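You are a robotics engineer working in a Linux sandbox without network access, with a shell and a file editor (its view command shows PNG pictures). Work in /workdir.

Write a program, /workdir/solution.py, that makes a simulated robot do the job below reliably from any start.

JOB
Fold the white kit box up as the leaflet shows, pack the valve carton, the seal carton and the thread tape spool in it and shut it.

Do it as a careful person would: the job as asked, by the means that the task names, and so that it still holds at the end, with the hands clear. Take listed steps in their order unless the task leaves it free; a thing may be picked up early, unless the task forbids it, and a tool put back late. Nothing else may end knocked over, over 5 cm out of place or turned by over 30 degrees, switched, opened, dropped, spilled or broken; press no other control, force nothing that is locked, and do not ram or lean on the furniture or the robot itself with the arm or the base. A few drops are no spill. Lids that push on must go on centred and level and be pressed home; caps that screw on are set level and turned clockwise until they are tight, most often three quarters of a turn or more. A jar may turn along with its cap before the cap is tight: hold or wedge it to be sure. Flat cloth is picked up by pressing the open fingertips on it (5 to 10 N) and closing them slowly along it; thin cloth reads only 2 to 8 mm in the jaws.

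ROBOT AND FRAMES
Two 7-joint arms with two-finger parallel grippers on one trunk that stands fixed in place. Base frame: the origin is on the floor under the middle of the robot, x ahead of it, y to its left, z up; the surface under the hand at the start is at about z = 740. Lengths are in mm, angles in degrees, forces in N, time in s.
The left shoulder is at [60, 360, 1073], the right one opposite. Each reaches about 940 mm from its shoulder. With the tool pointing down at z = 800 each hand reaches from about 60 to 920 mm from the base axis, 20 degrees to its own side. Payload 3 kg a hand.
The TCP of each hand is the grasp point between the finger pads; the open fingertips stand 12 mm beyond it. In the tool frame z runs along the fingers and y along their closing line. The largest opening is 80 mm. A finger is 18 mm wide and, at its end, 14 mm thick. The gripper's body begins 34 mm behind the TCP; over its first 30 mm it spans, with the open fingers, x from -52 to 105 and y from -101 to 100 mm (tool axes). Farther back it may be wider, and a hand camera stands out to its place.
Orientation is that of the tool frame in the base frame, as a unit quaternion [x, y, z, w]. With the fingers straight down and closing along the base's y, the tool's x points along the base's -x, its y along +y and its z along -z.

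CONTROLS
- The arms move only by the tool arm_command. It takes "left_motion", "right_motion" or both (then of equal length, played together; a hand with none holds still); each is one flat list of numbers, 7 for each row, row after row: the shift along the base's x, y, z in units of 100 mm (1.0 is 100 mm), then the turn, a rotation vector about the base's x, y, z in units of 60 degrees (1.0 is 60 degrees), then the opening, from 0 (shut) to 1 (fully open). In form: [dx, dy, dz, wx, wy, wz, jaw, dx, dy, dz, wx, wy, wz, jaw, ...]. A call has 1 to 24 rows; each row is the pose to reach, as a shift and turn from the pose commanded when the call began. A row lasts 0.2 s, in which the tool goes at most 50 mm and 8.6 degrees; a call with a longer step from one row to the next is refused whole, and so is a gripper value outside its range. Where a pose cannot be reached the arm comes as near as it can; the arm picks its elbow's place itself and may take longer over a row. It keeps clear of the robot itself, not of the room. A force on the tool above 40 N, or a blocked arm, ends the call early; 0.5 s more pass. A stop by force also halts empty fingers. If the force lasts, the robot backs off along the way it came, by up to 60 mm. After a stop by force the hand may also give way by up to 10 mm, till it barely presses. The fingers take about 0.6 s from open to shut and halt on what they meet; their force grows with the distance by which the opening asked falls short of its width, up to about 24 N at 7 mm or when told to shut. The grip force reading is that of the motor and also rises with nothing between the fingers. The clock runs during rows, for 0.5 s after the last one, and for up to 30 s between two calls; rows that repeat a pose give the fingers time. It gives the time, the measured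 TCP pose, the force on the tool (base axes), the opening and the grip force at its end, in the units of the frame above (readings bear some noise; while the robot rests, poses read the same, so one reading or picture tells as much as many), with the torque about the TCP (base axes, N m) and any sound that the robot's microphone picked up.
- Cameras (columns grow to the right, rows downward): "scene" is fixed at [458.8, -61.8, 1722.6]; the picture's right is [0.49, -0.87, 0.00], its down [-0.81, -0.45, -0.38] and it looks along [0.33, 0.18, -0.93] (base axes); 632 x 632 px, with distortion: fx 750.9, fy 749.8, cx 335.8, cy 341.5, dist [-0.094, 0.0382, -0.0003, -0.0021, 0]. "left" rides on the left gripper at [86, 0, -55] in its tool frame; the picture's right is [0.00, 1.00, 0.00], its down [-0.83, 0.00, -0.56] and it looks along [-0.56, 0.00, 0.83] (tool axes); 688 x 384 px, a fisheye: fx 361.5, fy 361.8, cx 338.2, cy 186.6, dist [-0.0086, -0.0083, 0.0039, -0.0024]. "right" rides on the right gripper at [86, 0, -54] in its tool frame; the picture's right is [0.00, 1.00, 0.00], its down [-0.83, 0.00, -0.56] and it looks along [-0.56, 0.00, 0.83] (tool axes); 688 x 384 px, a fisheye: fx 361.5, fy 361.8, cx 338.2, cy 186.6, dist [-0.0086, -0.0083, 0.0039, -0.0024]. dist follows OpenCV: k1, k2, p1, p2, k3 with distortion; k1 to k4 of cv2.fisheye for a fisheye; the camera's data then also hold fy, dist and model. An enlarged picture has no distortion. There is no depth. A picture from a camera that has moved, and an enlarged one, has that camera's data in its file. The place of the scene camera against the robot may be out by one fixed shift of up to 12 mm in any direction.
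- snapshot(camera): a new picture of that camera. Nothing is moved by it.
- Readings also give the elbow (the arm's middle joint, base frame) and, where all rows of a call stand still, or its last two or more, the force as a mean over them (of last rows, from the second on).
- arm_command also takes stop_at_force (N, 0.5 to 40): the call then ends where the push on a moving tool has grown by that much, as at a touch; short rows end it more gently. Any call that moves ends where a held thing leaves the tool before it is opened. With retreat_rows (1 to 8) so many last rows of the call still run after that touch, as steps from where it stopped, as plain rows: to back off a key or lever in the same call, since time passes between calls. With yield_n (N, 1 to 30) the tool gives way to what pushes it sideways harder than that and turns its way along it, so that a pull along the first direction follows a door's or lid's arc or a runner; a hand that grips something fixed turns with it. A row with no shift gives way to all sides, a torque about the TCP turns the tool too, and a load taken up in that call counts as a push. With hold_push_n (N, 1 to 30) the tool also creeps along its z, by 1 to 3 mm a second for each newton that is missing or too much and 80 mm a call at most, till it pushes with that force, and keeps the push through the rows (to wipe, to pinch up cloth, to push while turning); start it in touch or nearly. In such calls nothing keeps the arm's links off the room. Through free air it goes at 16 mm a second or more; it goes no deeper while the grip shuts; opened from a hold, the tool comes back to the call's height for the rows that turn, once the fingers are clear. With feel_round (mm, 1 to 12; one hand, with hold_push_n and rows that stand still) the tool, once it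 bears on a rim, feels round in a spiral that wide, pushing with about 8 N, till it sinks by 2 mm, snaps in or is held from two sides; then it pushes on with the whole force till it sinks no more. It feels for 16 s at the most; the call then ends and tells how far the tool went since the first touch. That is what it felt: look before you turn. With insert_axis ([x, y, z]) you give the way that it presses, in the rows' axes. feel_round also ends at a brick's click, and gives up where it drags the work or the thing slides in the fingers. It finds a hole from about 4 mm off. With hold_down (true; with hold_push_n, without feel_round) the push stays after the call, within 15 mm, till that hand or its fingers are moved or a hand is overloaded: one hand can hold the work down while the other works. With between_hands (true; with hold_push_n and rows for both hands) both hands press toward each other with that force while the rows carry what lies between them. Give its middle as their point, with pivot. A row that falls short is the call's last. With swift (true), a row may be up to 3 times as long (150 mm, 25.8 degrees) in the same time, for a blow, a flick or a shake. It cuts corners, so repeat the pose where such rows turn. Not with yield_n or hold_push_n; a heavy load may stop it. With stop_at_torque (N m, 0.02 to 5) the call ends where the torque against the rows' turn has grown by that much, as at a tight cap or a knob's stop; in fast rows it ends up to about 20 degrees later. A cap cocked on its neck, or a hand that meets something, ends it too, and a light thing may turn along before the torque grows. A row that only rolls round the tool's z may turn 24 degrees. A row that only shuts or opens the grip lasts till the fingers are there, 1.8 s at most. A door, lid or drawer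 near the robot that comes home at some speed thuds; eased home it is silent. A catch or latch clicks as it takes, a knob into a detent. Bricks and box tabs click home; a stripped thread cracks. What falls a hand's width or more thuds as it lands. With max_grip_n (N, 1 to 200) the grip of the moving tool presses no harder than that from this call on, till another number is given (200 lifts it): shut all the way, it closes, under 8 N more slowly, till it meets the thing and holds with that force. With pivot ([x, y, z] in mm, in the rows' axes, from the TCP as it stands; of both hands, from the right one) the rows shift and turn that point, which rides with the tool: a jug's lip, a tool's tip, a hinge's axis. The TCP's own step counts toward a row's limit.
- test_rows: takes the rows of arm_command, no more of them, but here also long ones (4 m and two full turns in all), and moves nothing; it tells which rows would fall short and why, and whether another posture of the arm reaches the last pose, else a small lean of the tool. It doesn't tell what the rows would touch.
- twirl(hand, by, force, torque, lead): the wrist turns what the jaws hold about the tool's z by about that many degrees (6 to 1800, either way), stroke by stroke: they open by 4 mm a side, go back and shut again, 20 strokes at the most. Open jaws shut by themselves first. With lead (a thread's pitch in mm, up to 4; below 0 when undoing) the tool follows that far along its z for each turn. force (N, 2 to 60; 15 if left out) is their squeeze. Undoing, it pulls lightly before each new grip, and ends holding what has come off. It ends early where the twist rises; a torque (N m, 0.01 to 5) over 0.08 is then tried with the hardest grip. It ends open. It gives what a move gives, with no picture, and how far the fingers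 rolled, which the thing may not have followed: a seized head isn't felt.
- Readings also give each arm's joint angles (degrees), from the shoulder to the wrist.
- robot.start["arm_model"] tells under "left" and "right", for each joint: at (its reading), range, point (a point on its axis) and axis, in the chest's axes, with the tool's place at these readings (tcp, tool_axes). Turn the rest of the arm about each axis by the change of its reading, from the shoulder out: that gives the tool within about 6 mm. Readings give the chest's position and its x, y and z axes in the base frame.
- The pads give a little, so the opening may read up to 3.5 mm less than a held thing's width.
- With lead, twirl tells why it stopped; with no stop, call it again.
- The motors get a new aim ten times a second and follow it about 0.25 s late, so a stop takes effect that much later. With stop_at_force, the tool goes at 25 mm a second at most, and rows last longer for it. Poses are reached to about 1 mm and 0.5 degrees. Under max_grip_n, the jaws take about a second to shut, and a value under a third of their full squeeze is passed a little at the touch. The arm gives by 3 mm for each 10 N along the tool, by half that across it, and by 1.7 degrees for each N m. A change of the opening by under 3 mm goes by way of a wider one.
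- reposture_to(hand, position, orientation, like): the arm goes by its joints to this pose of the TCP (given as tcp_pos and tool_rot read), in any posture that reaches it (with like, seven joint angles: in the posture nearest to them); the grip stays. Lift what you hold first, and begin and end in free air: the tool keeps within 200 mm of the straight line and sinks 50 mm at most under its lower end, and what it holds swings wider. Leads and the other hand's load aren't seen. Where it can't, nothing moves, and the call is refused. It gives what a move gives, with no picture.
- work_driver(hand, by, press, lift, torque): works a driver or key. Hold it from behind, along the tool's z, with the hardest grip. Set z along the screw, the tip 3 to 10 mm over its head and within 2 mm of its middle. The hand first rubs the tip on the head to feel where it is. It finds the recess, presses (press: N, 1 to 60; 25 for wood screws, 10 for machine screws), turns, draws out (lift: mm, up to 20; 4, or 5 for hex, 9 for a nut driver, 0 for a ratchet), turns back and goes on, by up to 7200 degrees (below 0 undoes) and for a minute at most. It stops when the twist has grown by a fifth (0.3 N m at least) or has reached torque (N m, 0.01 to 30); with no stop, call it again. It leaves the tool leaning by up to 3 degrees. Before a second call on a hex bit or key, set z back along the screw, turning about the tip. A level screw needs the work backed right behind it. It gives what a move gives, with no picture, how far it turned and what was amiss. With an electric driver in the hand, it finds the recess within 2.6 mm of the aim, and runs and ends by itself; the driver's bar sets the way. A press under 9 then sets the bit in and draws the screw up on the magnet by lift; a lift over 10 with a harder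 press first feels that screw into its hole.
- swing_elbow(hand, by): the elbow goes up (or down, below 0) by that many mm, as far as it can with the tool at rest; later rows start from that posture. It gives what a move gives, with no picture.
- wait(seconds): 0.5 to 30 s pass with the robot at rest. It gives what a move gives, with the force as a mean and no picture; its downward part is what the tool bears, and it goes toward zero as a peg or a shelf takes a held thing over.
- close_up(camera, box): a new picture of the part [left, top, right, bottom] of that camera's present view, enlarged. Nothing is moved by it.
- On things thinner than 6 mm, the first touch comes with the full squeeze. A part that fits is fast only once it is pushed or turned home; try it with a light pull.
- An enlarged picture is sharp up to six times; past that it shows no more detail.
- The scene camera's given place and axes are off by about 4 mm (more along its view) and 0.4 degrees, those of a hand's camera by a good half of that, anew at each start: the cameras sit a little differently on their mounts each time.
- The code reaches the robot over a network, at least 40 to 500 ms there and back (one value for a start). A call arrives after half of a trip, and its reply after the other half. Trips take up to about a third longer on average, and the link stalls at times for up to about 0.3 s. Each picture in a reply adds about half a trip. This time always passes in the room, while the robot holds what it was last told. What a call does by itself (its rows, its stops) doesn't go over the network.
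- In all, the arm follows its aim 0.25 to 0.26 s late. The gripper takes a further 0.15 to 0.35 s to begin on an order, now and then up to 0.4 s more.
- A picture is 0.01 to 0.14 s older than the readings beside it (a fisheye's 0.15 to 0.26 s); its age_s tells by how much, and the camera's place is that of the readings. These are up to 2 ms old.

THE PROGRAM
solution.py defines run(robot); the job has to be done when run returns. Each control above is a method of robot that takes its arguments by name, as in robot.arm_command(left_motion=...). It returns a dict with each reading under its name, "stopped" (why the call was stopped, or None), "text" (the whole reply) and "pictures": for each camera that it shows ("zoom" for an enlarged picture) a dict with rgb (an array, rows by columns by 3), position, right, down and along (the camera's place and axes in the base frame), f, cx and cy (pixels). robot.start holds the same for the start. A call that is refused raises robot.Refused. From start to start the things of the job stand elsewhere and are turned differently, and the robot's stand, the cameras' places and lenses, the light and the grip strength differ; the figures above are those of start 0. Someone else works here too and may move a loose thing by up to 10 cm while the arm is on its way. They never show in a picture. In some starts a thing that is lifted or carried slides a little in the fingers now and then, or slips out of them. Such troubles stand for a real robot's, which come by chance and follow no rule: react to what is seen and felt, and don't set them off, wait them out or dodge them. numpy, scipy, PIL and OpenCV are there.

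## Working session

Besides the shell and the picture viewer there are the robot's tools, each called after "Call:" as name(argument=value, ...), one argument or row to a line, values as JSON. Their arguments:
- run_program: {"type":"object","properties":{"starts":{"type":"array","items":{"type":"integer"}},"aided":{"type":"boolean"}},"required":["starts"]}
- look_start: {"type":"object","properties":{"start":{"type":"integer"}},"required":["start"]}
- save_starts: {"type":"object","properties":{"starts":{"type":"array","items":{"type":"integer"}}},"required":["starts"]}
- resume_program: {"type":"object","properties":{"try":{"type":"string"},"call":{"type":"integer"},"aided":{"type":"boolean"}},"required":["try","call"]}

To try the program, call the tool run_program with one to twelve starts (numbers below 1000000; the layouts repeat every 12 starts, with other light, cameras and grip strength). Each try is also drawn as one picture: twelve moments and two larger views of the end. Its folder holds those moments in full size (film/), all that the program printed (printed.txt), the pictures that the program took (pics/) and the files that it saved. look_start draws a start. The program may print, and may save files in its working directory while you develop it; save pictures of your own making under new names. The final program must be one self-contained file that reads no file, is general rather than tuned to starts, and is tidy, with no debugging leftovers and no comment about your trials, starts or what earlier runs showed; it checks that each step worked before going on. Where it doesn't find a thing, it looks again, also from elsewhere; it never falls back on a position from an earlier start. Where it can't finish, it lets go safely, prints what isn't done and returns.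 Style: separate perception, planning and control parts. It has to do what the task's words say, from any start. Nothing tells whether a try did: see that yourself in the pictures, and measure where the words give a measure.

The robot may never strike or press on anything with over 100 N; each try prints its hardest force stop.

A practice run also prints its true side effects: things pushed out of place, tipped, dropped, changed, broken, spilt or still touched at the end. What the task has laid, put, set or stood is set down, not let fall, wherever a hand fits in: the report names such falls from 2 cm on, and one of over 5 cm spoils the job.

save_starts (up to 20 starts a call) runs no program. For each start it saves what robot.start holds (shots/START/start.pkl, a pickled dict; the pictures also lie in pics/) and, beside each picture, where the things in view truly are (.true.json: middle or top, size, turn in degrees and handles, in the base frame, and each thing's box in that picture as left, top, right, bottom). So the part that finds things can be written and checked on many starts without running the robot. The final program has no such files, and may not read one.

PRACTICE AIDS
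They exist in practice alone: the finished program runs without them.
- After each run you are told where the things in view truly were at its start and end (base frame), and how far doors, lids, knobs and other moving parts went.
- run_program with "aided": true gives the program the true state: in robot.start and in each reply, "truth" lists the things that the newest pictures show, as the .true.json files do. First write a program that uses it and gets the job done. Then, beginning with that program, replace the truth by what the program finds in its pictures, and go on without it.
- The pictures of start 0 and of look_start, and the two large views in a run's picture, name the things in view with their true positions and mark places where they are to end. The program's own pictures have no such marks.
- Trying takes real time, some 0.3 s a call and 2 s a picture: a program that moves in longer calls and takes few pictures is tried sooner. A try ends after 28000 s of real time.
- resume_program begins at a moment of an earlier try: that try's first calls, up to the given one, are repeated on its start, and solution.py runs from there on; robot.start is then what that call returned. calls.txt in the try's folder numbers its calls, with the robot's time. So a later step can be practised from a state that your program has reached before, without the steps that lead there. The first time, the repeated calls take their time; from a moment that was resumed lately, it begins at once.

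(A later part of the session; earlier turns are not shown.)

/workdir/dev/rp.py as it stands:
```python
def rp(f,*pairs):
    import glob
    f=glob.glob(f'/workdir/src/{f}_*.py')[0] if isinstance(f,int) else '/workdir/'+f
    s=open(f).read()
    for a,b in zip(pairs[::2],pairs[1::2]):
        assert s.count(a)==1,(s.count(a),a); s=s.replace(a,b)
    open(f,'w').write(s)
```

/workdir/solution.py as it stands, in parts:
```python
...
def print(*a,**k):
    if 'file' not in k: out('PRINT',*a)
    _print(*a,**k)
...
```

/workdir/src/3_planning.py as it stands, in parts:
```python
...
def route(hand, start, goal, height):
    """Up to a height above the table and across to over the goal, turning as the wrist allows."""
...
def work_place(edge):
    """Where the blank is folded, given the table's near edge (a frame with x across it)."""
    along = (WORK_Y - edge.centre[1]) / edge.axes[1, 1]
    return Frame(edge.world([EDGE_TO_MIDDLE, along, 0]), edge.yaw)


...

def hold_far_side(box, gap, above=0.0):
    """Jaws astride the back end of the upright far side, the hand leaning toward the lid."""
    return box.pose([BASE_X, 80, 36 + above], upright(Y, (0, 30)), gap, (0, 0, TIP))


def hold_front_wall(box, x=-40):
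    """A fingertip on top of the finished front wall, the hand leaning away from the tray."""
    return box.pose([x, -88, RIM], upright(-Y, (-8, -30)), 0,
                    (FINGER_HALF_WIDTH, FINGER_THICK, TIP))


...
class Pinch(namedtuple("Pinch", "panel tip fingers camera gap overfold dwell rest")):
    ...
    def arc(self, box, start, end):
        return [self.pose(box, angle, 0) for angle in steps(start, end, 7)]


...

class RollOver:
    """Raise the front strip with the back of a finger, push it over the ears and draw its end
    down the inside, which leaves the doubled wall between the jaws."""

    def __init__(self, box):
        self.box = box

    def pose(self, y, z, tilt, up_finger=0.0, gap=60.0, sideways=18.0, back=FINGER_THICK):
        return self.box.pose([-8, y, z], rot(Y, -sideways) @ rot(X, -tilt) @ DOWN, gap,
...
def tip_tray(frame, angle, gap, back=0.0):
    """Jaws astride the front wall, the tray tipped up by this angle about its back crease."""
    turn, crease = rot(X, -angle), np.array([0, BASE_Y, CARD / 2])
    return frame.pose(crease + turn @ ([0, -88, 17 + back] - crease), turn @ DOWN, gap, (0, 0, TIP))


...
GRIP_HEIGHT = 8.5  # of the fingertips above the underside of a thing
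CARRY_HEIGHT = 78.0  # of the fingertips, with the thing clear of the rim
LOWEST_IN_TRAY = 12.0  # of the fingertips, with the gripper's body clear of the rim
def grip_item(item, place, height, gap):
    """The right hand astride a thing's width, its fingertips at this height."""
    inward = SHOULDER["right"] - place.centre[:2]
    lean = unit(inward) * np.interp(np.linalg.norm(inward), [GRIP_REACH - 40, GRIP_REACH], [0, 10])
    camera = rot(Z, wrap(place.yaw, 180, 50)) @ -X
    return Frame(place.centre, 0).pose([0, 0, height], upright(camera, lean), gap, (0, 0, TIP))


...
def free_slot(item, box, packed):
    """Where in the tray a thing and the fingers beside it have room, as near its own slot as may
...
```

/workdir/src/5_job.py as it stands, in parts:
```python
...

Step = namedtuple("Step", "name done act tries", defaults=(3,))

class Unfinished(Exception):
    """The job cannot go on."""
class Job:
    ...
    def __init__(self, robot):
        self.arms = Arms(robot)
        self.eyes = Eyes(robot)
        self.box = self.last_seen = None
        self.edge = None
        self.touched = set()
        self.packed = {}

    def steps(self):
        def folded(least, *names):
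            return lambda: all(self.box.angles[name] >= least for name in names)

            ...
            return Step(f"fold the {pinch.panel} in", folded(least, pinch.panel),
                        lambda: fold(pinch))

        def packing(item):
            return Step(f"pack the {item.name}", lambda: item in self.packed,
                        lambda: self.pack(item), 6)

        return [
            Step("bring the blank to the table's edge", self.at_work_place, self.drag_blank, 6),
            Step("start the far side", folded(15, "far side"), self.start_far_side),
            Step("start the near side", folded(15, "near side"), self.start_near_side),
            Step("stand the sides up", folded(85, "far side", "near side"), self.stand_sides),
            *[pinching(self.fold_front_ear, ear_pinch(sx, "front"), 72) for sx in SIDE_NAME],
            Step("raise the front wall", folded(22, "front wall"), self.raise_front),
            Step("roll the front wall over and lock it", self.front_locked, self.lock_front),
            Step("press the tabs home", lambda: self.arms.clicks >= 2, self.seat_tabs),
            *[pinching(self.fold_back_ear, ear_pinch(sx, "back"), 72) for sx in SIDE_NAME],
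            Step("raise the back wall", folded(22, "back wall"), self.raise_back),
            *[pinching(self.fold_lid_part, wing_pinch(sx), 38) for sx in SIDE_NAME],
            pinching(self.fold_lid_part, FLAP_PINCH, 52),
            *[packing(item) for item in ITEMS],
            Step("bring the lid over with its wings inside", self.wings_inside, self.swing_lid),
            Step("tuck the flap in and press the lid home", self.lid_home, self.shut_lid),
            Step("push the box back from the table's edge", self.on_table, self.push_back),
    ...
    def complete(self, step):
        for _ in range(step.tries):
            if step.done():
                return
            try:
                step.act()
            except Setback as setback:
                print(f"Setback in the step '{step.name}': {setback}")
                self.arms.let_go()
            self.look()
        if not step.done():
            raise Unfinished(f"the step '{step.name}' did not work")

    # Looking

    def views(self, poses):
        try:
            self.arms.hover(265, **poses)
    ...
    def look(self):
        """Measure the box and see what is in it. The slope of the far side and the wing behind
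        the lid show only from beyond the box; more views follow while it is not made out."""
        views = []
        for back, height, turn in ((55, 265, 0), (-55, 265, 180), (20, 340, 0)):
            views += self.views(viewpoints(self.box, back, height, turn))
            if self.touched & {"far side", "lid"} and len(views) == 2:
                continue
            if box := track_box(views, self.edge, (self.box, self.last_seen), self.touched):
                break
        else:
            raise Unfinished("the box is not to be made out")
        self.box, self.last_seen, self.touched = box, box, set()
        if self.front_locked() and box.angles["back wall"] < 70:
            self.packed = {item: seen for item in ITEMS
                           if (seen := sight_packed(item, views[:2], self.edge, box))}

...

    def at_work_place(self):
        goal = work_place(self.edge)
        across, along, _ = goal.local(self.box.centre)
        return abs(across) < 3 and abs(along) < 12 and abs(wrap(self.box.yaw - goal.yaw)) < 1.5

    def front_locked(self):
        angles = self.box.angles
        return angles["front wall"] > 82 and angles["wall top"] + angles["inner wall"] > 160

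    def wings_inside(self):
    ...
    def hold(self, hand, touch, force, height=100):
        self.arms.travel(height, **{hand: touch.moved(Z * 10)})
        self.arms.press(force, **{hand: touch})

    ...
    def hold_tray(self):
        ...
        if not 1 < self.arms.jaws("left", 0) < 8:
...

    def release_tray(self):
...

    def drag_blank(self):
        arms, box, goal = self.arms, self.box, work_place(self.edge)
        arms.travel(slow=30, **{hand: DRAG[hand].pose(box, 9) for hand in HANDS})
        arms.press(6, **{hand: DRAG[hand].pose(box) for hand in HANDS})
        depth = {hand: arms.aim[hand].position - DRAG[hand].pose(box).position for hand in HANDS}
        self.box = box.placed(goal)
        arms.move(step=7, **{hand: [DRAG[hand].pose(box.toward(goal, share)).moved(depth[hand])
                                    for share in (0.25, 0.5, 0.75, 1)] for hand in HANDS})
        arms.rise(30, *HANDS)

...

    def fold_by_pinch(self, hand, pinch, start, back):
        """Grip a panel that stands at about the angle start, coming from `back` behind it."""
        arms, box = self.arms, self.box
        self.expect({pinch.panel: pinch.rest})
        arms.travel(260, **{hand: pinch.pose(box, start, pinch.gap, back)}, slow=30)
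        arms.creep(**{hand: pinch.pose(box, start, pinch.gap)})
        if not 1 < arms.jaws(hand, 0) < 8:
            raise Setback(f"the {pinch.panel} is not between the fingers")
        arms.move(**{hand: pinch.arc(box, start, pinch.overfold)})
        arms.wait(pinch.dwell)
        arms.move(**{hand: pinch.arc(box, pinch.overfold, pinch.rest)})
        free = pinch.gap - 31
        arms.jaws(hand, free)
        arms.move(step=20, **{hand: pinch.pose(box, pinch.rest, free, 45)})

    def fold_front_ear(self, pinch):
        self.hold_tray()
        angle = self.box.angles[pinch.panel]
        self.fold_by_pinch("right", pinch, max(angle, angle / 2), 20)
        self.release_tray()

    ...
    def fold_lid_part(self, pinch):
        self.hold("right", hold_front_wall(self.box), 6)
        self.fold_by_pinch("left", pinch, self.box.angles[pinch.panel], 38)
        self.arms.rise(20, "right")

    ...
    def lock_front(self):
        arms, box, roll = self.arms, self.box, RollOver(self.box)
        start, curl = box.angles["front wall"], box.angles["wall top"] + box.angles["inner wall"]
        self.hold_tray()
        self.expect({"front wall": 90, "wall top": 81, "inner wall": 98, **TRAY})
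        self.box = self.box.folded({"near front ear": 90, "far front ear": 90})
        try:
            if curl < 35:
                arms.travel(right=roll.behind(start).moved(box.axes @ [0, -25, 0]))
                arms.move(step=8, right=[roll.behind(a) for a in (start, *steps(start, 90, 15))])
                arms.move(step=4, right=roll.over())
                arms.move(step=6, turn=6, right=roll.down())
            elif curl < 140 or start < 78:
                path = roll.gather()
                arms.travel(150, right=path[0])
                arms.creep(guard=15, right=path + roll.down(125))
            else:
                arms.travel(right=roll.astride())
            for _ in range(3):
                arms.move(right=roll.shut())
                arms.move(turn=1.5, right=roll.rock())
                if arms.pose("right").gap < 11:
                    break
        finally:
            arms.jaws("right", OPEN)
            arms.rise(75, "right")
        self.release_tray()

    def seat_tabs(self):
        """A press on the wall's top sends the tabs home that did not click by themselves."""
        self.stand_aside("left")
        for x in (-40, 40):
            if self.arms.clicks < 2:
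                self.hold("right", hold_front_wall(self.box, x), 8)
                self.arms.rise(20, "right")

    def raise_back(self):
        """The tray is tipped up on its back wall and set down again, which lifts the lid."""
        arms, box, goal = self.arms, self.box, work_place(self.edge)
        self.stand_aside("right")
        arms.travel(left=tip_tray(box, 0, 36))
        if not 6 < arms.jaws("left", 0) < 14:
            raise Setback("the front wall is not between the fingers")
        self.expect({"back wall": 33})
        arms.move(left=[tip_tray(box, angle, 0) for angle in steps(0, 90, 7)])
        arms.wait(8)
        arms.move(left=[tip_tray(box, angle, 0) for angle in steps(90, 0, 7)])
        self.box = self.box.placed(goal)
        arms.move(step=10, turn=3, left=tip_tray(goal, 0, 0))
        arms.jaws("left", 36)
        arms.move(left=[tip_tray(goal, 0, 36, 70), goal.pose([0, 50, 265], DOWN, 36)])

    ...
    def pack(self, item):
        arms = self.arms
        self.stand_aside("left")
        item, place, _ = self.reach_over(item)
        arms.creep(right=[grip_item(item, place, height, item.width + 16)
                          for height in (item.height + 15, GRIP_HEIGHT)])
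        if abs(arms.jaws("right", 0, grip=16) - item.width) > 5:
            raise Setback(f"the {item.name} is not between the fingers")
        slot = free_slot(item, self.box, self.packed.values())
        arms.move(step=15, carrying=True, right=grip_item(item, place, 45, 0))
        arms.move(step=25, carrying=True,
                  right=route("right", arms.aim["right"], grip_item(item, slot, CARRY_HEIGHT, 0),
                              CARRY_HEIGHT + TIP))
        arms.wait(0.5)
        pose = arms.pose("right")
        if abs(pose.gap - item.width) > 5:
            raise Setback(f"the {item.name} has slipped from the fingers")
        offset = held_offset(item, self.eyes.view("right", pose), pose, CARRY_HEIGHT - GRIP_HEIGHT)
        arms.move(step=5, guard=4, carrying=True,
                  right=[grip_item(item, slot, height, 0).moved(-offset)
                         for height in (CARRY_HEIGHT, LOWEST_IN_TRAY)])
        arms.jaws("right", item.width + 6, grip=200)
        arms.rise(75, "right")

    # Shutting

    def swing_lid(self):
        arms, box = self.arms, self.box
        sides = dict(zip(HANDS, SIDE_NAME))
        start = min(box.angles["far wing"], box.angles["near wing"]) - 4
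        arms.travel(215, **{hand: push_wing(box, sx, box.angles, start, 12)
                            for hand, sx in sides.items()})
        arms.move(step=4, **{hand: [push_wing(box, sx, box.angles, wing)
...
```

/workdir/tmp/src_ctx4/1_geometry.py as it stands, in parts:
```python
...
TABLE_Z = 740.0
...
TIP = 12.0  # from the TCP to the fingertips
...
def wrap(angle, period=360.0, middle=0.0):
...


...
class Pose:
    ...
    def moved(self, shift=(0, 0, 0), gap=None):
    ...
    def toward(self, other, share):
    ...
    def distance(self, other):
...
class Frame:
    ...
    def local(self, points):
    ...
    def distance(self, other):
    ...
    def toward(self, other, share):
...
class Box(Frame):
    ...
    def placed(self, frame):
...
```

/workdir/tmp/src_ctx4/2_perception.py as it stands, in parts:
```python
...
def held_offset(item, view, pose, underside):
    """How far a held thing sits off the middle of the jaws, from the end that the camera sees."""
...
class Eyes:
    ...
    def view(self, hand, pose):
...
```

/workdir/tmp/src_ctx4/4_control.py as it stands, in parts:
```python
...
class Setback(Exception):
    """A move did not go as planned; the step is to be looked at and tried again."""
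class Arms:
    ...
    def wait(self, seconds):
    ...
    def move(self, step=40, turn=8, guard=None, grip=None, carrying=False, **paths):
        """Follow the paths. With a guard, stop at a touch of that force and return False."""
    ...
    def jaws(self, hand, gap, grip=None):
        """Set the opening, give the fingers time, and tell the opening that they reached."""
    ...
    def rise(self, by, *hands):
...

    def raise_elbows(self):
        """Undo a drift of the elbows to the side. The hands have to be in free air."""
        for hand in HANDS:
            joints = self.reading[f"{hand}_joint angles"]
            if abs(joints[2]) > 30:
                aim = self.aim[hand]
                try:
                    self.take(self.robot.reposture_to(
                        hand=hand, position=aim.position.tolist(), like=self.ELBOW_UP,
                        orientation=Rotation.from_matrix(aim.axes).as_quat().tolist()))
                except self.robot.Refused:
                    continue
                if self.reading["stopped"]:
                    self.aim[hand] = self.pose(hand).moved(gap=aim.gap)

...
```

```bash
cd /workdir && ./P - <<'E'
from rp import rp
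rp(5,'''Step = namedtuple("Step", "name done act tries", defaults=(3,))''','''Step = namedtuple("Step", "name done act tries vital", defaults=(4, True))''',
'''        self.packed = {}

''','''        self.packed = {}
        self.placing = Step("bring the blank to the table's edge", self.at_work_place,
                            self.bring_to_edge, tries=8)

''',
'''            Step("bring the blank to the table's edge", self.at_work_place, self.drag_blank, 6),
''','''            self.placing,
''',
'lambda: self.pack(item), 6)','lambda: self.pack(item), tries=6)',
'lambda: self.arms.clicks >= 2, self.seat_tabs),','self.tabs_home, self.seat_tabs, vital=False),',
'''            self.look()
        if not step.done():
            raise Unfinished(f"the step '{step.name}' did not work")
''','''            self.look()
            if not (step is self.placing or self.front_up() or self.at_work_place(slack=5)):
                self.complete(self.placing)
        if not step.done():
            if step.vital:
                raise Unfinished(f"the step '{step.name}' did not work")
            print(f"Not confirmed: {step.name}.")
''',
'if self.front_locked() and box.angles["back wall"] < 70:','if self.front_up() and box.angles["back wall"] < 70:',
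'''    def at_work_place(self):
        goal = work_place(self.edge)
        across, along, _ = goal.local(self.box.centre)
        return abs(across) < 3 and abs(along) < 12 and abs(wrap(self.box.yaw - goal.yaw)) < 1.5

    def front_locked(self):
        angles = self.box.angles
        return angles["front wall"] > 82 and angles["wall top"] + angles["inner wall"] > 160
''','''    def at_work_place(self, slack=1):
        goal = work_place(self.edge)
        misses = [*goal.local(self.box.centre)[:2], wrap(self.box.yaw - goal.yaw)]
        return np.all(np.abs(misses) < slack * np.array([3, 12, 1.5]))

    def front_up(self):
        return self.box.angles["front wall"] > 80

    def front_locked(self):
        return self.front_up() and front_curl(self.box) > 160

    def tabs_home(self):
        return self.arms.clicks >= 2
''',
'''    def drag_blank(self):
        arms, box, goal = self.arms, self.box, work_place(self.edge)
''','''    def bring_to_edge(self):
        goal = work_place(self.edge)
        if self.box.angles["far side"] < 70:
            self.drag_blank(goal)
        else:
            self.hold_tray()
            self.box = self.box.placed(goal)
            self.arms.move(step=7, turn=3, left=hold_far_side(goal, 0))
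            self.release_tray()

    def drag_blank(self, goal):
        arms, box = self.arms, self.box
''',
'''box.angles["front wall"], box.angles["wall top"] + box.angles["inner wall"]''','''box.angles["front wall"], front_curl(box)''',
'''            if self.arms.clicks < 2:
                self.hold("right", hold_front_wall(self.box, x), 8)
                self.arms.rise(20, "right")
''','''            self.hold("right", hold_front_wall(self.box, x), 8)
            self.arms.rise(20, "right")
            if self.tabs_home():
                return
        self.look()
        self.lock_front()
''',
'arms.move(**{hand: pinch.arc(box, start, pinch.overfold)})','arms.move(carrying=True, **{hand: pinch.arc(box, start, pinch.overfold)})',
'arms.move(**{hand: pinch.arc(box, pinch.overfold, pinch.rest)})','arms.move(carrying=True, **{hand: pinch.arc(box, pinch.overfold, pinch.rest)})',
'arms.move(left=[tip_tray(box, angle, 0) for angle in steps(0, 90, 7)])','arms.move(carrying=True, left=[tip_tray(box, angle, 0) for angle in steps(0, 90, 7)])',
'arms.move(left=[tip_tray(box, angle, 0) for angle in steps(90, 0, 7)])','arms.move(carrying=True, left=[tip_tray(box, angle, 0) for angle in steps(90, 0, 7)])',
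'''    def fold_by_pinch(self, hand, pinch, start, back):
        """Grip a panel that stands at about the angle start, coming from `back` behind it."""
        arms, box = self.arms, self.box
''','''    def fold_by_pinch(self, hand, pinch, back):
        """Grip a panel, coming from `back` behind it, and fold it past its resting angle. One that
        is bent the wrong way is gathered in by the closing jaws."""
        arms, box = self.arms, self.box
        start = max(box.angles[pinch.panel], box.angles[pinch.panel] / 2)
''',
'''        angle = self.box.angles[pinch.panel]
        self.fold_by_pinch("right", pinch, max(angle, angle / 2), 20)
''','''        self.fold_by_pinch("right", pinch, 20)
''',
'''        angle = self.box.angles[pinch.panel]
        self.fold_by_pinch("left", pinch, max(angle, angle / 2), 20)
''','''        self.fold_by_pinch("left", pinch, 20)
''',
'pinch, self.box.angles[pinch.panel], 38)','pinch, 38)')
s=open('src/5_job.py').read()
a=s.index('        slot = free_slot(item'); b=s.index('    # Shutting')
s=s[:a]+'''        try:
            self.carry(item, place, free_slot(item, self.box, self.packed.values()))
        except Setback:
            if abs(arms.pose("right").gap - item.width) < 5:
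                arms.lower("right", GRIP_HEIGHT + TIP)
            raise
        arms.jaws("right", item.width + 6, grip=200)
        arms.rise(75, "right")

    def carry(self, item, place, slot):
        """Take the held thing to its slot and down until it bears. Where it meets something on the
        way down, a place nearer the middle of the tray is tried."""
        arms = self.arms
        arms.move(step=15, carrying=True, right=grip_item(item, place, 45, 0))
        arms.move(step=25, carrying=True,
                  right=route("right", arms.aim["right"], grip_item(item, slot, CARRY_HEIGHT, 0),
                              CARRY_HEIGHT + TIP))
        arms.wait(0.5)
        pose = arms.pose("right")
        if abs(pose.gap - item.width) > 5:
            raise Setback(f"the {item.name} has slipped from the fingers")
        offset = held_offset(item, self.eyes.view("right", pose), pose, CARRY_HEIGHT - GRIP_HEIGHT)
        for inward, leeway in ((0, 10), (0.1, 25), (0.3, 25), (0.6, 25)):
            over, down = (grip_item(item, slot.toward(self.box, inward), height, 0).moved(-offset)
                          for height in (CARRY_HEIGHT, LOWEST_IN_TRAY))
            arms.move(step=10, carrying=True, right=over)
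            arms.move(step=5, guard=4, carrying=True, right=down)
            if arms.pose("right").distance(down) < leeway:
                return

'''+s[b:]
open('src/5_job.py','w').write(s)
rp(4,'''    def raise_elbows(self):''','''    def lower(self, hand, height):
        """Straight down to this height above the table, or until what the hand holds bears."""
        aim = self.aim[hand]
        self.move(step=5, guard=4, **{hand: aim.moved(Z * (TABLE_Z + height - aim.position[2]))})

    def raise_elbows(self):''')
rp(3,'''class RollOver:''','''def front_curl(box):
    return box.angles["wall top"] + box.angles["inner wall"]


class RollOver:''',
'def hold_far_side(box, gap, above=0.0):','def hold_far_side(box, gap):','36 + above]','36]')
E
./B
```

```text
(no output)
```

Call:
run_program(
  starts=[120,121,122,123,124,125,126,127,128,129,130,131],
  aided=true,
)

```text
start 120: the program ran to its end; ended at 568 s after 232 calls; force stops 0; side effects: none; picture: runs/057_start120/film.png
truly, at the start (base frame, mm): white kit box middle [703.0, 132.0, 741.0], turned 4.0 degrees; valve carton middle [878.0, -72.0, 750.0], turned -50.0 degrees; white kit box inside top [703.0, 134.0, 743.0], turned 4.0 degrees; seal carton middle [789.0, -182.0, 750.0], turned -87.0 degrees; thread tape spool middle [663.0, -193.0, 749.0], turned -80.0 degrees; white kit box left back ear middle [582.0, 242.0, 741.0], turned to 0.0 degrees (shut 90.0, open 0.0); white kit box left side middle [590.0, 124.0, 741.0], turned to -0.0 degrees (shut 90.0, open 0.0); white kit box back wall middle [694.0, 250.0, 741.0], turned to 0.0 degrees (shut 90.0, open 0.0); white kit box left lid wing middle [584.0, 359.0, 741.0], turned to 0.0 degrees (shut 90.0,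 open 0.0); white kit box left front ear middle [598.0, 7.0, 741.0], turned to -0.0 degrees (shut 90.0, open 0.0); white kit box lid middle [687.0, 363.0, 741.0], turned to -0.0 degrees (shut 90.0, open 0.0); white kit box front wall middle [711.0, 14.0, 741.0], turned to -0.0 degrees (shut 90.0, open 0.0); white kit box right back ear middle [807.0, 257.0, 741.0], turned to 0.0 degrees (shut 90.0, open 0.0); white kit box wall top middle [713.0, -16.0, 741.0], turned to 0.0 degrees (shut 90.0, open 0.0); white kit box right side middle [816.0, 140.0, 741.0], turned to -0.0 degrees (shut 90.0, open 0.0); white kit box inner wall middle [715.0, -45.0, 741.0], turned to 0.0 degrees (shut 90.0, open 0.0)
truly, at the end (base frame, mm): white kit box middle [578.0, 164.0, 742.0], turned 1.0 degrees; valve carton middle [878.0, -72.0, 750.0], turned -50.0 degrees; white kit box inside top [578.0, 165.0, 743.0], turned 1.0 degrees; seal carton middle [789.0, -182.0, 750.0], turned -87.0 degrees; thread tape spool middle [663.0, -193.0, 749.0], turned -80.0 degrees; white kit box wall top middle [580.0, 75.0, 795.0], turned to 75.4 degrees (shut 90.0, open 0.0); white kit box right back ear middle [665.0, 283.0, 768.0], turned to -6.0 degrees (shut 90.0, open 0.0); white kit box front wall middle [580.0, 72.0, 768.0], turned to 89.7 degrees (shut 90.0, open 0.0); white kit box inner wall middle [580.0, 79.0, 770.0], turned to 103.6 degrees (shut 90.0, open 0.0); white kit box right lid wing middle [676.0, 400.0, 742.0], turned to 0.8 degrees (shut 90.0, open 0.0); white kit box lid middle [574.0, 395.0, 741.0], turned to 0.1 degrees (shut 90.0, open 0.0); white kit box back wall middle [576.0, 282.0, 742.0], turned to -0.1 degrees (shut 90.0, open 0.0); white kit box left back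 ear middle [479.0, 277.0, 768.0], turned to -20.3 degrees (shut 90.0, open 0.0); white kit box right side middle [665.0, 165.0, 768.0], turned to 90.0 degrees (shut 90.0, open 0.0); white kit box lid flap middle [572.0, 503.0, 742.0], turned to 0.3 degrees (shut 90.0, open 0.0); white kit box left lid wing middle [471.0, 396.0, 742.0], turned to 0.2 degrees (shut 90.0, open 0.0)
truly, parts that move: white kit box left back ear turns from 90 (shut) to 0 (open) degrees: 0 at the start, -43.8 to 0 on the way, -20.3 at the end; white kit box left side turns from 90 (shut) to 0 (open) degrees: -0 at the start, -2.2 to 152.1 on the way, 89.1 at the end; white kit box back wall turns from 90 (shut) to 0 (open) degrees: 0 at the start, -0.3 to 0.1 on the way, -0.1 at the end; white kit box left lid wing turns from 90 (shut) to 0 (open) degrees: 0 at the start, 0 to 0.3 on the way, 0.2 at the end; white kit box left front ear turns from 90 (shut) to 0 (open) degrees: -0 at the start, -43.4 to 147.7 on the way, 89.6 at the end; white kit box lid turns from 90 (shut) to 0 (open) degrees: -0 at the start, -0 to 0.2 on the way, 0.1 at the end; white kit box front wall turns from 90 (shut) to 0 (open) degrees: -0 at the start, -0 to 90.5 on the way, 89.7 at the end; white kit box right back ear turns from 90 (shut) to 0 (open) degrees: 0 at the start, -30.9 to 0.3 on the way, -6 at the end
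Stopped: the step 'roll the front wall over and lock it' did not work. Not done: roll the front wall over and lock it; press the tabs home; fold the far back ear in; fold the near back ear in; raise the back wall; fold the far wing in; fold the near wing in; fold the flap in; pack the valve carton; pack the seal carton; pack the thread tape spool; bring the lid over with its wings inside; tuck the flap in and press the lid home; push the box back from the table's edge.

start 121: the program ran to its end; ended at 835 s after 378 calls; force stops 0; side effects: none; picture: runs/057_start121/film.png
truly, at the start (base frame, mm): white kit box middle [663.0, 141.0, 741.0], turned 15.0 degrees; valve carton middle [850.0, -106.0, 750.0], turned -79.0 degrees; white kit box inside top [662.0, 142.0, 743.0], turned 15.0 degrees; seal carton middle [762.0, -113.0, 750.0], turned -107.0 degrees; thread tape spool middle [681.0, -159.0, 749.0], turned -98.0 degrees; white kit box left back ear middle [523.0, 225.0, 741.0], turned to 0.0 degrees (shut 90.0, open 0.0); white kit box left side middle [553.0, 112.0, 741.0], turned to -0.0 degrees (shut 90.0, open 0.0); white kit box left lid wing middle [503.0, 341.0, 741.0], turned to 0.0 degrees (shut 90.0, open 0.0); white kit box back wall middle [632.0, 255.0, 741.0], turned to 0.0 degrees (shut 90.0, open 0.0); white kit box lid middle [603.0, 364.0, 741.0], turned to -0.0 degrees (shut 90.0, open 0.0); white kit box left front ear middle [584.0, -2.0, 741.0], turned to -0.0 degrees (shut 90.0, open 0.0); white kit box right back ear middle [742.0, 283.0, 741.0], turned to 0.0 degrees (shut 90.0, open 0.0); white kit box lid flap middle [576.0, 469.0, 741.0], turned to 0.0 degrees (shut 90.0, open 0.0); white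 kit box front wall middle [693.0, 26.0, 741.0], turned to -0.0 degrees (shut 90.0, open 0.0); white kit box right lid wing middle [702.0, 394.0, 741.0], turned to 0.0 degrees (shut 90.0, open 0.0); white kit box right side middle [772.0, 170.0, 741.0], turned to -0.0 degrees (shut 90.0, open 0.0)
truly, at the end (base frame, mm): white kit box middle [577.0, 159.0, 741.0], turned 0.0 degrees; valve carton middle [940.0, -147.0, 750.0], turned -76.0 degrees; white kit box inside top [577.0, 161.0, 743.0], turned 0.0 degrees; seal carton middle [762.0, -113.0, 750.0], turned -107.0 degrees; thread tape spool middle [681.0, -159.0, 749.0], turned -98.0 degrees; white kit box lid flap middle [575.0, 439.0, 883.0], turned to 67.2 degrees (shut 90.0, open 0.0); white kit box left lid wing middle [480.0, 363.0, 831.0], turned to 48.9 degrees (shut 90.0, open 0.0); white kit box lid middle [576.0, 369.0, 816.0], turned to -0.9 degrees (shut 90.0, open 0.0); white kit box right lid wing middle [672.0, 364.0, 831.0], turned to 48.7 degrees (shut 90.0, open 0.0); white kit box wall top middle [578.0, 70.0, 795.0], turned to 80.9 degrees (shut 90.0, open 0.0); white kit box front wall middle [578.0, 67.0, 768.0], turned to 89.5 degrees (shut 90.0, open 0.0); white kit box inner wall middle [578.0, 74.0, 769.0], turned to 98.3 degrees (shut 90.0, open 0.0); white kit box left back ear middle [519.0, 249.0, 768.0], turned to 85.6 degrees (shut 90.0, open 0.0); white kit box back wall middle [576.0, 273.0, 756.0], turned to 32.5 degrees (shut 90.0, open 0.0); white kit box right back ear middle [634.0, 250.0, 768.0], turned to 85.6 degrees (shut 90.0, open 0.0); white kit box left side middle [491.0, 158.0, 768.0], turned to 90.0 degrees (shut 90.0, open 0.0)
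truly, parts that move: white kit box left back ear turns from 90 (shut) to 0 (open) degrees: 0 at the start, -42.8 to 148.4 on the way, 85.6 at the end; white kit box left side turns from 90 (shut) to 0 (open) degrees: -0 at the start, -2.4 to 151.9 on the way, 90 at the end; white kit box left lid wing turns from 90 (shut) to 0 (open) degrees: 0 at the start, 0 to 99.2 on the way, 48.9 at the end; white kit box back wall turns from 90 (shut) to 0 (open) degrees: 0 at the start, -0.4 to 88.2 on the way, 32.5 at the end; white kit box lid turns from 90 (shut) to 0 (open) degrees: -0 at the start, -2.5 to 1.1 on the way, -0.9 at the end; white kit box left front ear turns from 90 (shut) to 0 (open) degrees: -0 at the start, -42.4 to 147.7 on the way, 89.6 at the end; white kit box right back ear turns from 90 (shut) to 0 (open) degrees: 0 at the start, -31.9 to 148 on the way, 85.6 at the end; white kit box lid flap turns from 90 (shut) to 0 (open) degrees: 0 at the start, -0.1 to 117.3 on the way, 67.2 at the end
Setback in the step 'pack the valve carton': there is nothing under the fingers
Setback in the step 'pack the valve carton': a pose is out of reach
Setback in the step 'pack the valve carton': a pose is out of reach
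Setback in the step 'pack the valve carton': a pose is out of reach
Setback in the step 'pack the valve carton': a pose is out of reach
Setback in the step 'pack the valve carton': a pose is out of reach
Stopped: the step 'pack the valve carton' did not work. Not done: pack the valve carton; pack the seal carton; pack the thread tape spool; bring the lid over with its wings inside; tuck the flap in and press the lid home; push the box back from the table's edge.

start 122: the program ran to its end; ended at 1001 s after 438 calls; force stops 0; side effects: none; picture: runs/057_start122/film.png
truly, at the start (base frame, mm): white kit box middle [721.0, 161.0, 741.0], turned -7.0 degrees; valve carton middle [879.0, -146.0, 750.0], turned -59.0 degrees; white kit box inside top [721.0, 162.0, 743.0], turned -7.0 degrees; seal carton middle [764.0, -115.0, 750.0], turned -74.0 degrees; thread tape spool middle [657.0, -157.0, 749.0], turned -48.0 degrees; white kit box left side middle [608.0, 174.0, 741.0], turned to -0.0 degrees (shut 90.0, open 0.0); white kit box left back ear middle [622.0, 290.0, 741.0], turned to 0.0 degrees (shut 90.0, open 0.0); white kit box back wall middle [735.0, 278.0, 741.0], turned to -0.0 degrees (shut 90.0, open 0.0); white kit box left front ear middle [595.0, 57.0, 741.0], turned to -0.0 degrees (shut 90.0, open 0.0); white kit box inner wall middle [700.0, -16.0, 741.0], turned to 0.0 degrees (shut 90.0, open 0.0); white kit box left lid wing middle [646.0, 406.0, 741.0], turned to 0.0 degrees (shut 90.0, open 0.0); white kit box front wall middle [707.0, 43.0, 741.0], turned to -0.0 degrees (shut 90.0, open 0.0); white kit box wall top middle [703.0, 13.0, 741.0], turned to 0.0 degrees (shut 90.0, open 0.0); white kit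 box lid middle [748.0, 390.0, 741.0], turned to -0.0 degrees (shut 90.0, open 0.0); white kit box right side middle [833.0, 147.0, 741.0], turned to -0.0 degrees (shut 90.0, open 0.0); white kit box right back ear middle [847.0, 264.0, 741.0], turned to 0.0 degrees (shut 90.0, open 0.0)
truly, at the end (base frame, mm): white kit box wall top middle [668.0, 44.0, 795.0], turned to 81.5 degrees (shut 90.0, open 0.0); white kit box left front ear middle [613.0, 27.0, 768.0], turned to 89.6 degrees (shut 90.0, open 0.0); white kit box back wall middle [614.0, 217.0, 768.0], turned to 89.1 degrees (shut 90.0, open 0.0); white kit box front wall middle [669.0, 41.0, 768.0], turned to 89.5 degrees (shut 90.0, open 0.0); white kit box inner wall middle [666.0, 48.0, 769.0], turned to 97.6 degrees (shut 90.0, open 0.0); white kit box lid flap middle [665.0, 52.0, 767.0], turned to 87.5 degrees (shut 90.0, open 0.0); white kit box left lid wing middle [561.0, 107.0, 771.0], turned to 88.0 degrees (shut 90.0, open 0.0); white kit box left side middle [558.0, 103.0, 768.0], turned to 89.5 degrees (shut 90.0, open 0.0); white kit box lid middle [640.0, 134.0, 792.0], turned to 92.6 degrees (shut 90.0, open 0.0); white kit box right side middle [724.0, 154.0, 768.0], turned to 89.4 degrees (shut 90.0, open 0.0)
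truly, parts that move: white kit box left side turns from 90 (shut) to 0 (open) degrees: -0 at the start, -2.4 to 151.4 on the way, 89.5 at the end; white kit box left back ear turns from 90 (shut) to 0 (open) degrees: 0 at the start, -41 to 148.2 on the way, 89.6 at the end; white kit box back wall turns from 90 (shut) to 0 (open) degrees: -0 at the start, -0.3 to 90.1 on the way, 89.1 at the end; white kit box left front ear turns from 90 (shut) to 0 (open) degrees: -0 at the start, -40.6 to 147.8 on the way, 89.6 at the end; white kit box inner wall turns from 90 (shut) to 0 (open) degrees: 0 at the start, 0 to 99.7 on the way, 97.6 at the end; white kit box left lid wing turns from 90 (shut) to 0 (open) degrees: 0 at the start, 0 to 99.4 on the way, 88 at the end; white kit box front wall turns from 90 (shut) to 0 (open) degrees: -0 at the start, -0 to 90.5 on the way, 89.5 at the end; white kit box wall top turns from 90 (shut) to 0 (open) degrees: 0 at the start, 0 to 97.4 on the way, 81.5 at the end
Setback in the step 'tuck the flap in and press the lid home': a pose is out of reach

start 123: the program ran to its end; ended at 1038 s after 425 calls; force stops 0; side effects: none; picture: runs/057_start123/film.png
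truly, at the start (base frame, mm): white kit box middle [703.0, 162.0, 741.0], turned 24.0 degrees; valve carton middle [843.0, -149.0, 750.0], turned -60.0 degrees; white kit box inside top [703.0, 164.0, 743.0], turned 24.0 degrees; seal carton middle [715.0, -105.0, 750.0], turned -107.0 degrees; thread tape spool middle [709.0, -192.0, 749.0], turned -99.0 degrees; white kit box left back ear middle [553.0, 224.0, 741.0], turned to 0.0 degrees (shut 90.0, open 0.0); white kit box left lid wing middle [515.0, 335.0, 741.0], turned to 0.0 degrees (shut 90.0, open 0.0); white kit box back wall middle [656.0, 270.0, 741.0], turned to -0.0 degrees (shut 90.0, open 0.0); white kit box lid middle [610.0, 374.0, 741.0], turned to -0.0 degrees (shut 90.0, open 0.0); white kit box left side middle [600.0, 116.0, 741.0], turned to -0.0 degrees (shut 90.0, open 0.0); white kit box lid flap middle [566.0, 473.0, 741.0], turned to 0.0 degrees (shut 90.0, open 0.0); white kit box left front ear middle [648.0, 9.0, 741.0], turned to -0.0 degrees (shut 90.0, open 0.0); white kit box right lid wing middle [703.0, 418.0, 741.0], turned to 0.0 degrees (shut 90.0, open 0.0); white kit box right back ear middle [759.0, 315.0, 741.0], turned to 0.0 degrees (shut 90.0, open 0.0); white kit box inner wall middle [775.0, 0.0, 741.0], turned to 0.0 degrees (shut 90.0, open 0.0); white kit box wall top middle [763.0, 26.0, 741.0], turned to 0.0 degrees (shut 90.0, open 0.0)
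truly, at the end (base frame, mm): white kit box wall top middle [646.0, -3.0, 795.0], turned to 80.7 degrees (shut 90.0, open 0.0); white kit box front wall middle [646.0, -6.0, 768.0], turned to 89.5 degrees (shut 90.0, open 0.0); white kit box inner wall middle [646.0, 1.0, 769.0], turned to 98.5 degrees (shut 90.0, open 0.0); white kit box lid flap middle [646.0, 5.0, 768.0], turned to 88.0 degrees (shut 90.0, open 0.0); white kit box back wall middle [643.0, 178.0, 768.0], turned to 89.3 degrees (shut 90.0, open 0.0); white kit box lid middle [644.0, 92.0, 792.0], turned to 92.1 degrees (shut 90.0, open 0.0); white kit box left lid wing middle [562.0, 87.0, 771.0], turned to 88.0 degrees (shut 90.0, open 0.0); white kit box left side middle [558.0, 84.0, 768.0], turned to 89.6 degrees (shut 90.0, open 0.0); white kit box right side middle [731.0, 88.0, 768.0], turned to 89.5 degrees (shut 90.0, open 0.0); kit box leaflet middle [988.0, 336.0, 873.0], turned -87.0 degrees
truly, parts that move: white kit box left back ear turns from 90 (shut) to 0 (open) degrees: 0 at the start, -41.6 to 148.1 on the way, 89.6 at the end; white kit box left lid wing turns from 90 (shut) to 0 (open) degrees: 0 at the start, 0 to 99.4 on the way, 88 at the end; white kit box back wall turns from 90 (shut) to 0 (open) degrees: -0 at the start, -0.6 to 90.4 on the way, 89.3 at the end; white kit box lid turns from 90 (shut) to 0 (open) degrees: -0 at the start, -1.6 to 92.1 on the way, 92.1 at the end; white kit box left side turns from 90 (shut) to 0 (open) degrees: -0 at the start, -1.3 to 151.6 on the way, 89.6 at the end; white kit box lid flap turns from 90 (shut) to 0 (open) degrees: 0 at the start, 0 to 117.6 on the way, 88 at the end; white kit box left front ear turns from 90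 (shut) to 0 (open) degrees: -0 at the start, -41.2 to 148.3 on the way, 89.6 at the end; white kit box right lid wing turns from 90 (shut) to 0 (open) degrees: 0 at the start, 0 to 100.3 on the way, 88 at the end

start 124: the program ran to its end; ended at 917 s after 408 calls; force stops 0; side effects: none; picture: runs/057_start124/film.png
truly, at the start (base frame, mm): white kit box middle [666.0, 99.0, 741.0], turned 2.0 degrees; valve carton middle [850.0, -210.0, 750.0], turned -75.0 degrees; white kit box inside top [666.0, 101.0, 743.0], turned 2.0 degrees; seal carton middle [740.0, -174.0, 750.0], turned -72.0 degrees; thread tape spool middle [636.0, -191.0, 749.0], turned -74.0 degrees; white kit box left side middle [553.0, 95.0, 741.0], turned to -0.0 degrees (shut 90.0, open 0.0); white kit box left back ear middle [548.0, 212.0, 741.0], turned to 0.0 degrees (shut 90.0, open 0.0); white kit box back wall middle [661.0, 217.0, 741.0], turned to 0.0 degrees (shut 90.0, open 0.0); white kit box left front ear middle [557.0, -23.0, 741.0], turned to -0.0 degrees (shut 90.0, open 0.0); white kit box left lid wing middle [554.0, 330.0, 741.0], turned to 0.0 degrees (shut 90.0, open 0.0); white kit box front wall middle [670.0, -19.0, 741.0], turned to -0.0 degrees (shut 90.0, open 0.0); white kit box inner wall middle [672.0, -78.0, 741.0], turned to 0.0 degrees (shut 90.0, open 0.0); white kit box lid middle [657.0, 330.0, 741.0], turned to -0.0 degrees (shut 90.0, open 0.0); white kit box wall top middle [671.0, -49.0, 741.0], turned to 0.0 degrees (shut 90.0, open 0.0); white kit box right side middle [779.0, 103.0, 741.0], turned to -0.0 degrees (shut 90.0, open 0.0); white kit box right back ear middle [774.0, 221.0, 741.0], turned to 0.0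 degrees (shut 90.0, open 0.0)
truly, at the end (base frame, mm): white kit box wall top middle [642.0, -11.0, 795.0], turned to 81.9 degrees (shut 90.0, open 0.0); white kit box front wall middle [642.0, -14.0, 768.0], turned to 89.5 degrees (shut 90.0, open 0.0); white kit box inner wall middle [642.0, -7.0, 769.0], turned to 97.2 degrees (shut 90.0, open 0.0); white kit box lid flap middle [642.0, -3.0, 769.0], turned to 87.8 degrees (shut 90.0, open 0.0); white kit box back wall middle [645.0, 169.0, 768.0], turned to 89.0 degrees (shut 90.0, open 0.0); white kit box lid middle [643.0, 83.0, 793.0], turned to 92.3 degrees (shut 90.0, open 0.0); white kit box left lid wing middle [561.0, 82.0, 772.0], turned to 88.0 degrees (shut 90.0, open 0.0); white kit box left side middle [557.0, 79.0, 768.0], turned to 89.5 degrees (shut 90.0, open 0.0); white kit box right side middle [730.0, 76.0, 768.0], turned to 89.4 degrees (shut 90.0, open 0.0)
truly, parts that move: white kit box left side turns from 90 (shut) to 0 (open) degrees: -0 at the start, -2.4 to 151 on the way, 89.5 at the end; white kit box left back ear turns from 90 (shut) to 0 (open) degrees: 0 at the start, -39.5 to 148.2 on the way, 89.6 at the end; white kit box back wall turns from 90 (shut) to 0 (open) degrees: 0 at the start, -0.8 to 90.4 on the way, 89 at the end; white kit box left front ear turns from 90 (shut) to 0 (open) degrees: -0 at the start, -39.1 to 147.7 on the way, 89.6 at the end; white kit box left lid wing turns from 90 (shut) to 0 (open) degrees: 0 at the start, -0.1 to 99.2 on the way, 88 at the end; white kit box front wall turns from 90 (shut) to 0 (open) degrees: -0 at the start, -0 to 90.5 on the way, 89.5 at the end; white kit box inner wall turns from 90 (shut) to 0 (open) degrees: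 0 at the start, 0 to 99.5 on the way, 97.2 at the end; white kit box lid turns from 90 (shut) to 0 (open) degrees: -0 at the start, -1.6 to 92.3 on the way, 92.3 at the end

start 125: the program ran to its end; ended at 899 s after 415 calls; force stops 0; side effects: none; picture: runs/057_start125/film.png
truly, at the start (base frame, mm): white kit box middle [664.0, 154.0, 741.0], turned -6.0 degrees; valve carton middle [822.0, -124.0, 750.0], turned -102.0 degrees; white kit box inside top [665.0, 156.0, 743.0], turned -6.0 degrees; seal carton middle [737.0, -137.0, 750.0], turned -102.0 degrees; thread tape spool middle [643.0, -190.0, 749.0], turned -74.0 degrees; white kit box left back ear middle [564.0, 283.0, 741.0], turned to 0.0 degrees (shut 90.0, open 0.0); white kit box left side middle [552.0, 166.0, 741.0], turned to -0.0 degrees (shut 90.0, open 0.0); white kit box back wall middle [676.0, 272.0, 741.0], turned to -0.0 degrees (shut 90.0, open 0.0); white kit box left lid wing middle [586.0, 398.0, 741.0], turned to 0.0 degrees (shut 90.0, open 0.0); white kit box lid middle [688.0, 384.0, 741.0], turned to -0.0 degrees (shut 90.0, open 0.0); white kit box right back ear middle [789.0, 260.0, 741.0], turned to 0.0 degrees (shut 90.0, open 0.0); white kit box left front ear middle [540.0, 49.0, 741.0], turned to -0.0 degrees (shut 90.0, open 0.0); white kit box right side middle [777.0, 143.0, 741.0], turned to -0.0 degrees (shut 90.0, open 0.0); white kit box inner wall middle [646.0, -22.0, 741.0], turned to 0.0 degrees (shut 90.0, open 0.0); white kit box front wall middle [652.0, 37.0, 741.0], turned to -0.0 degrees (shut 90.0, open 0.0); white kit box right lid wing middle [791.0, 377.0, 741.0], turned to 0.0 degrees (shut 90.0, open 0.0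)
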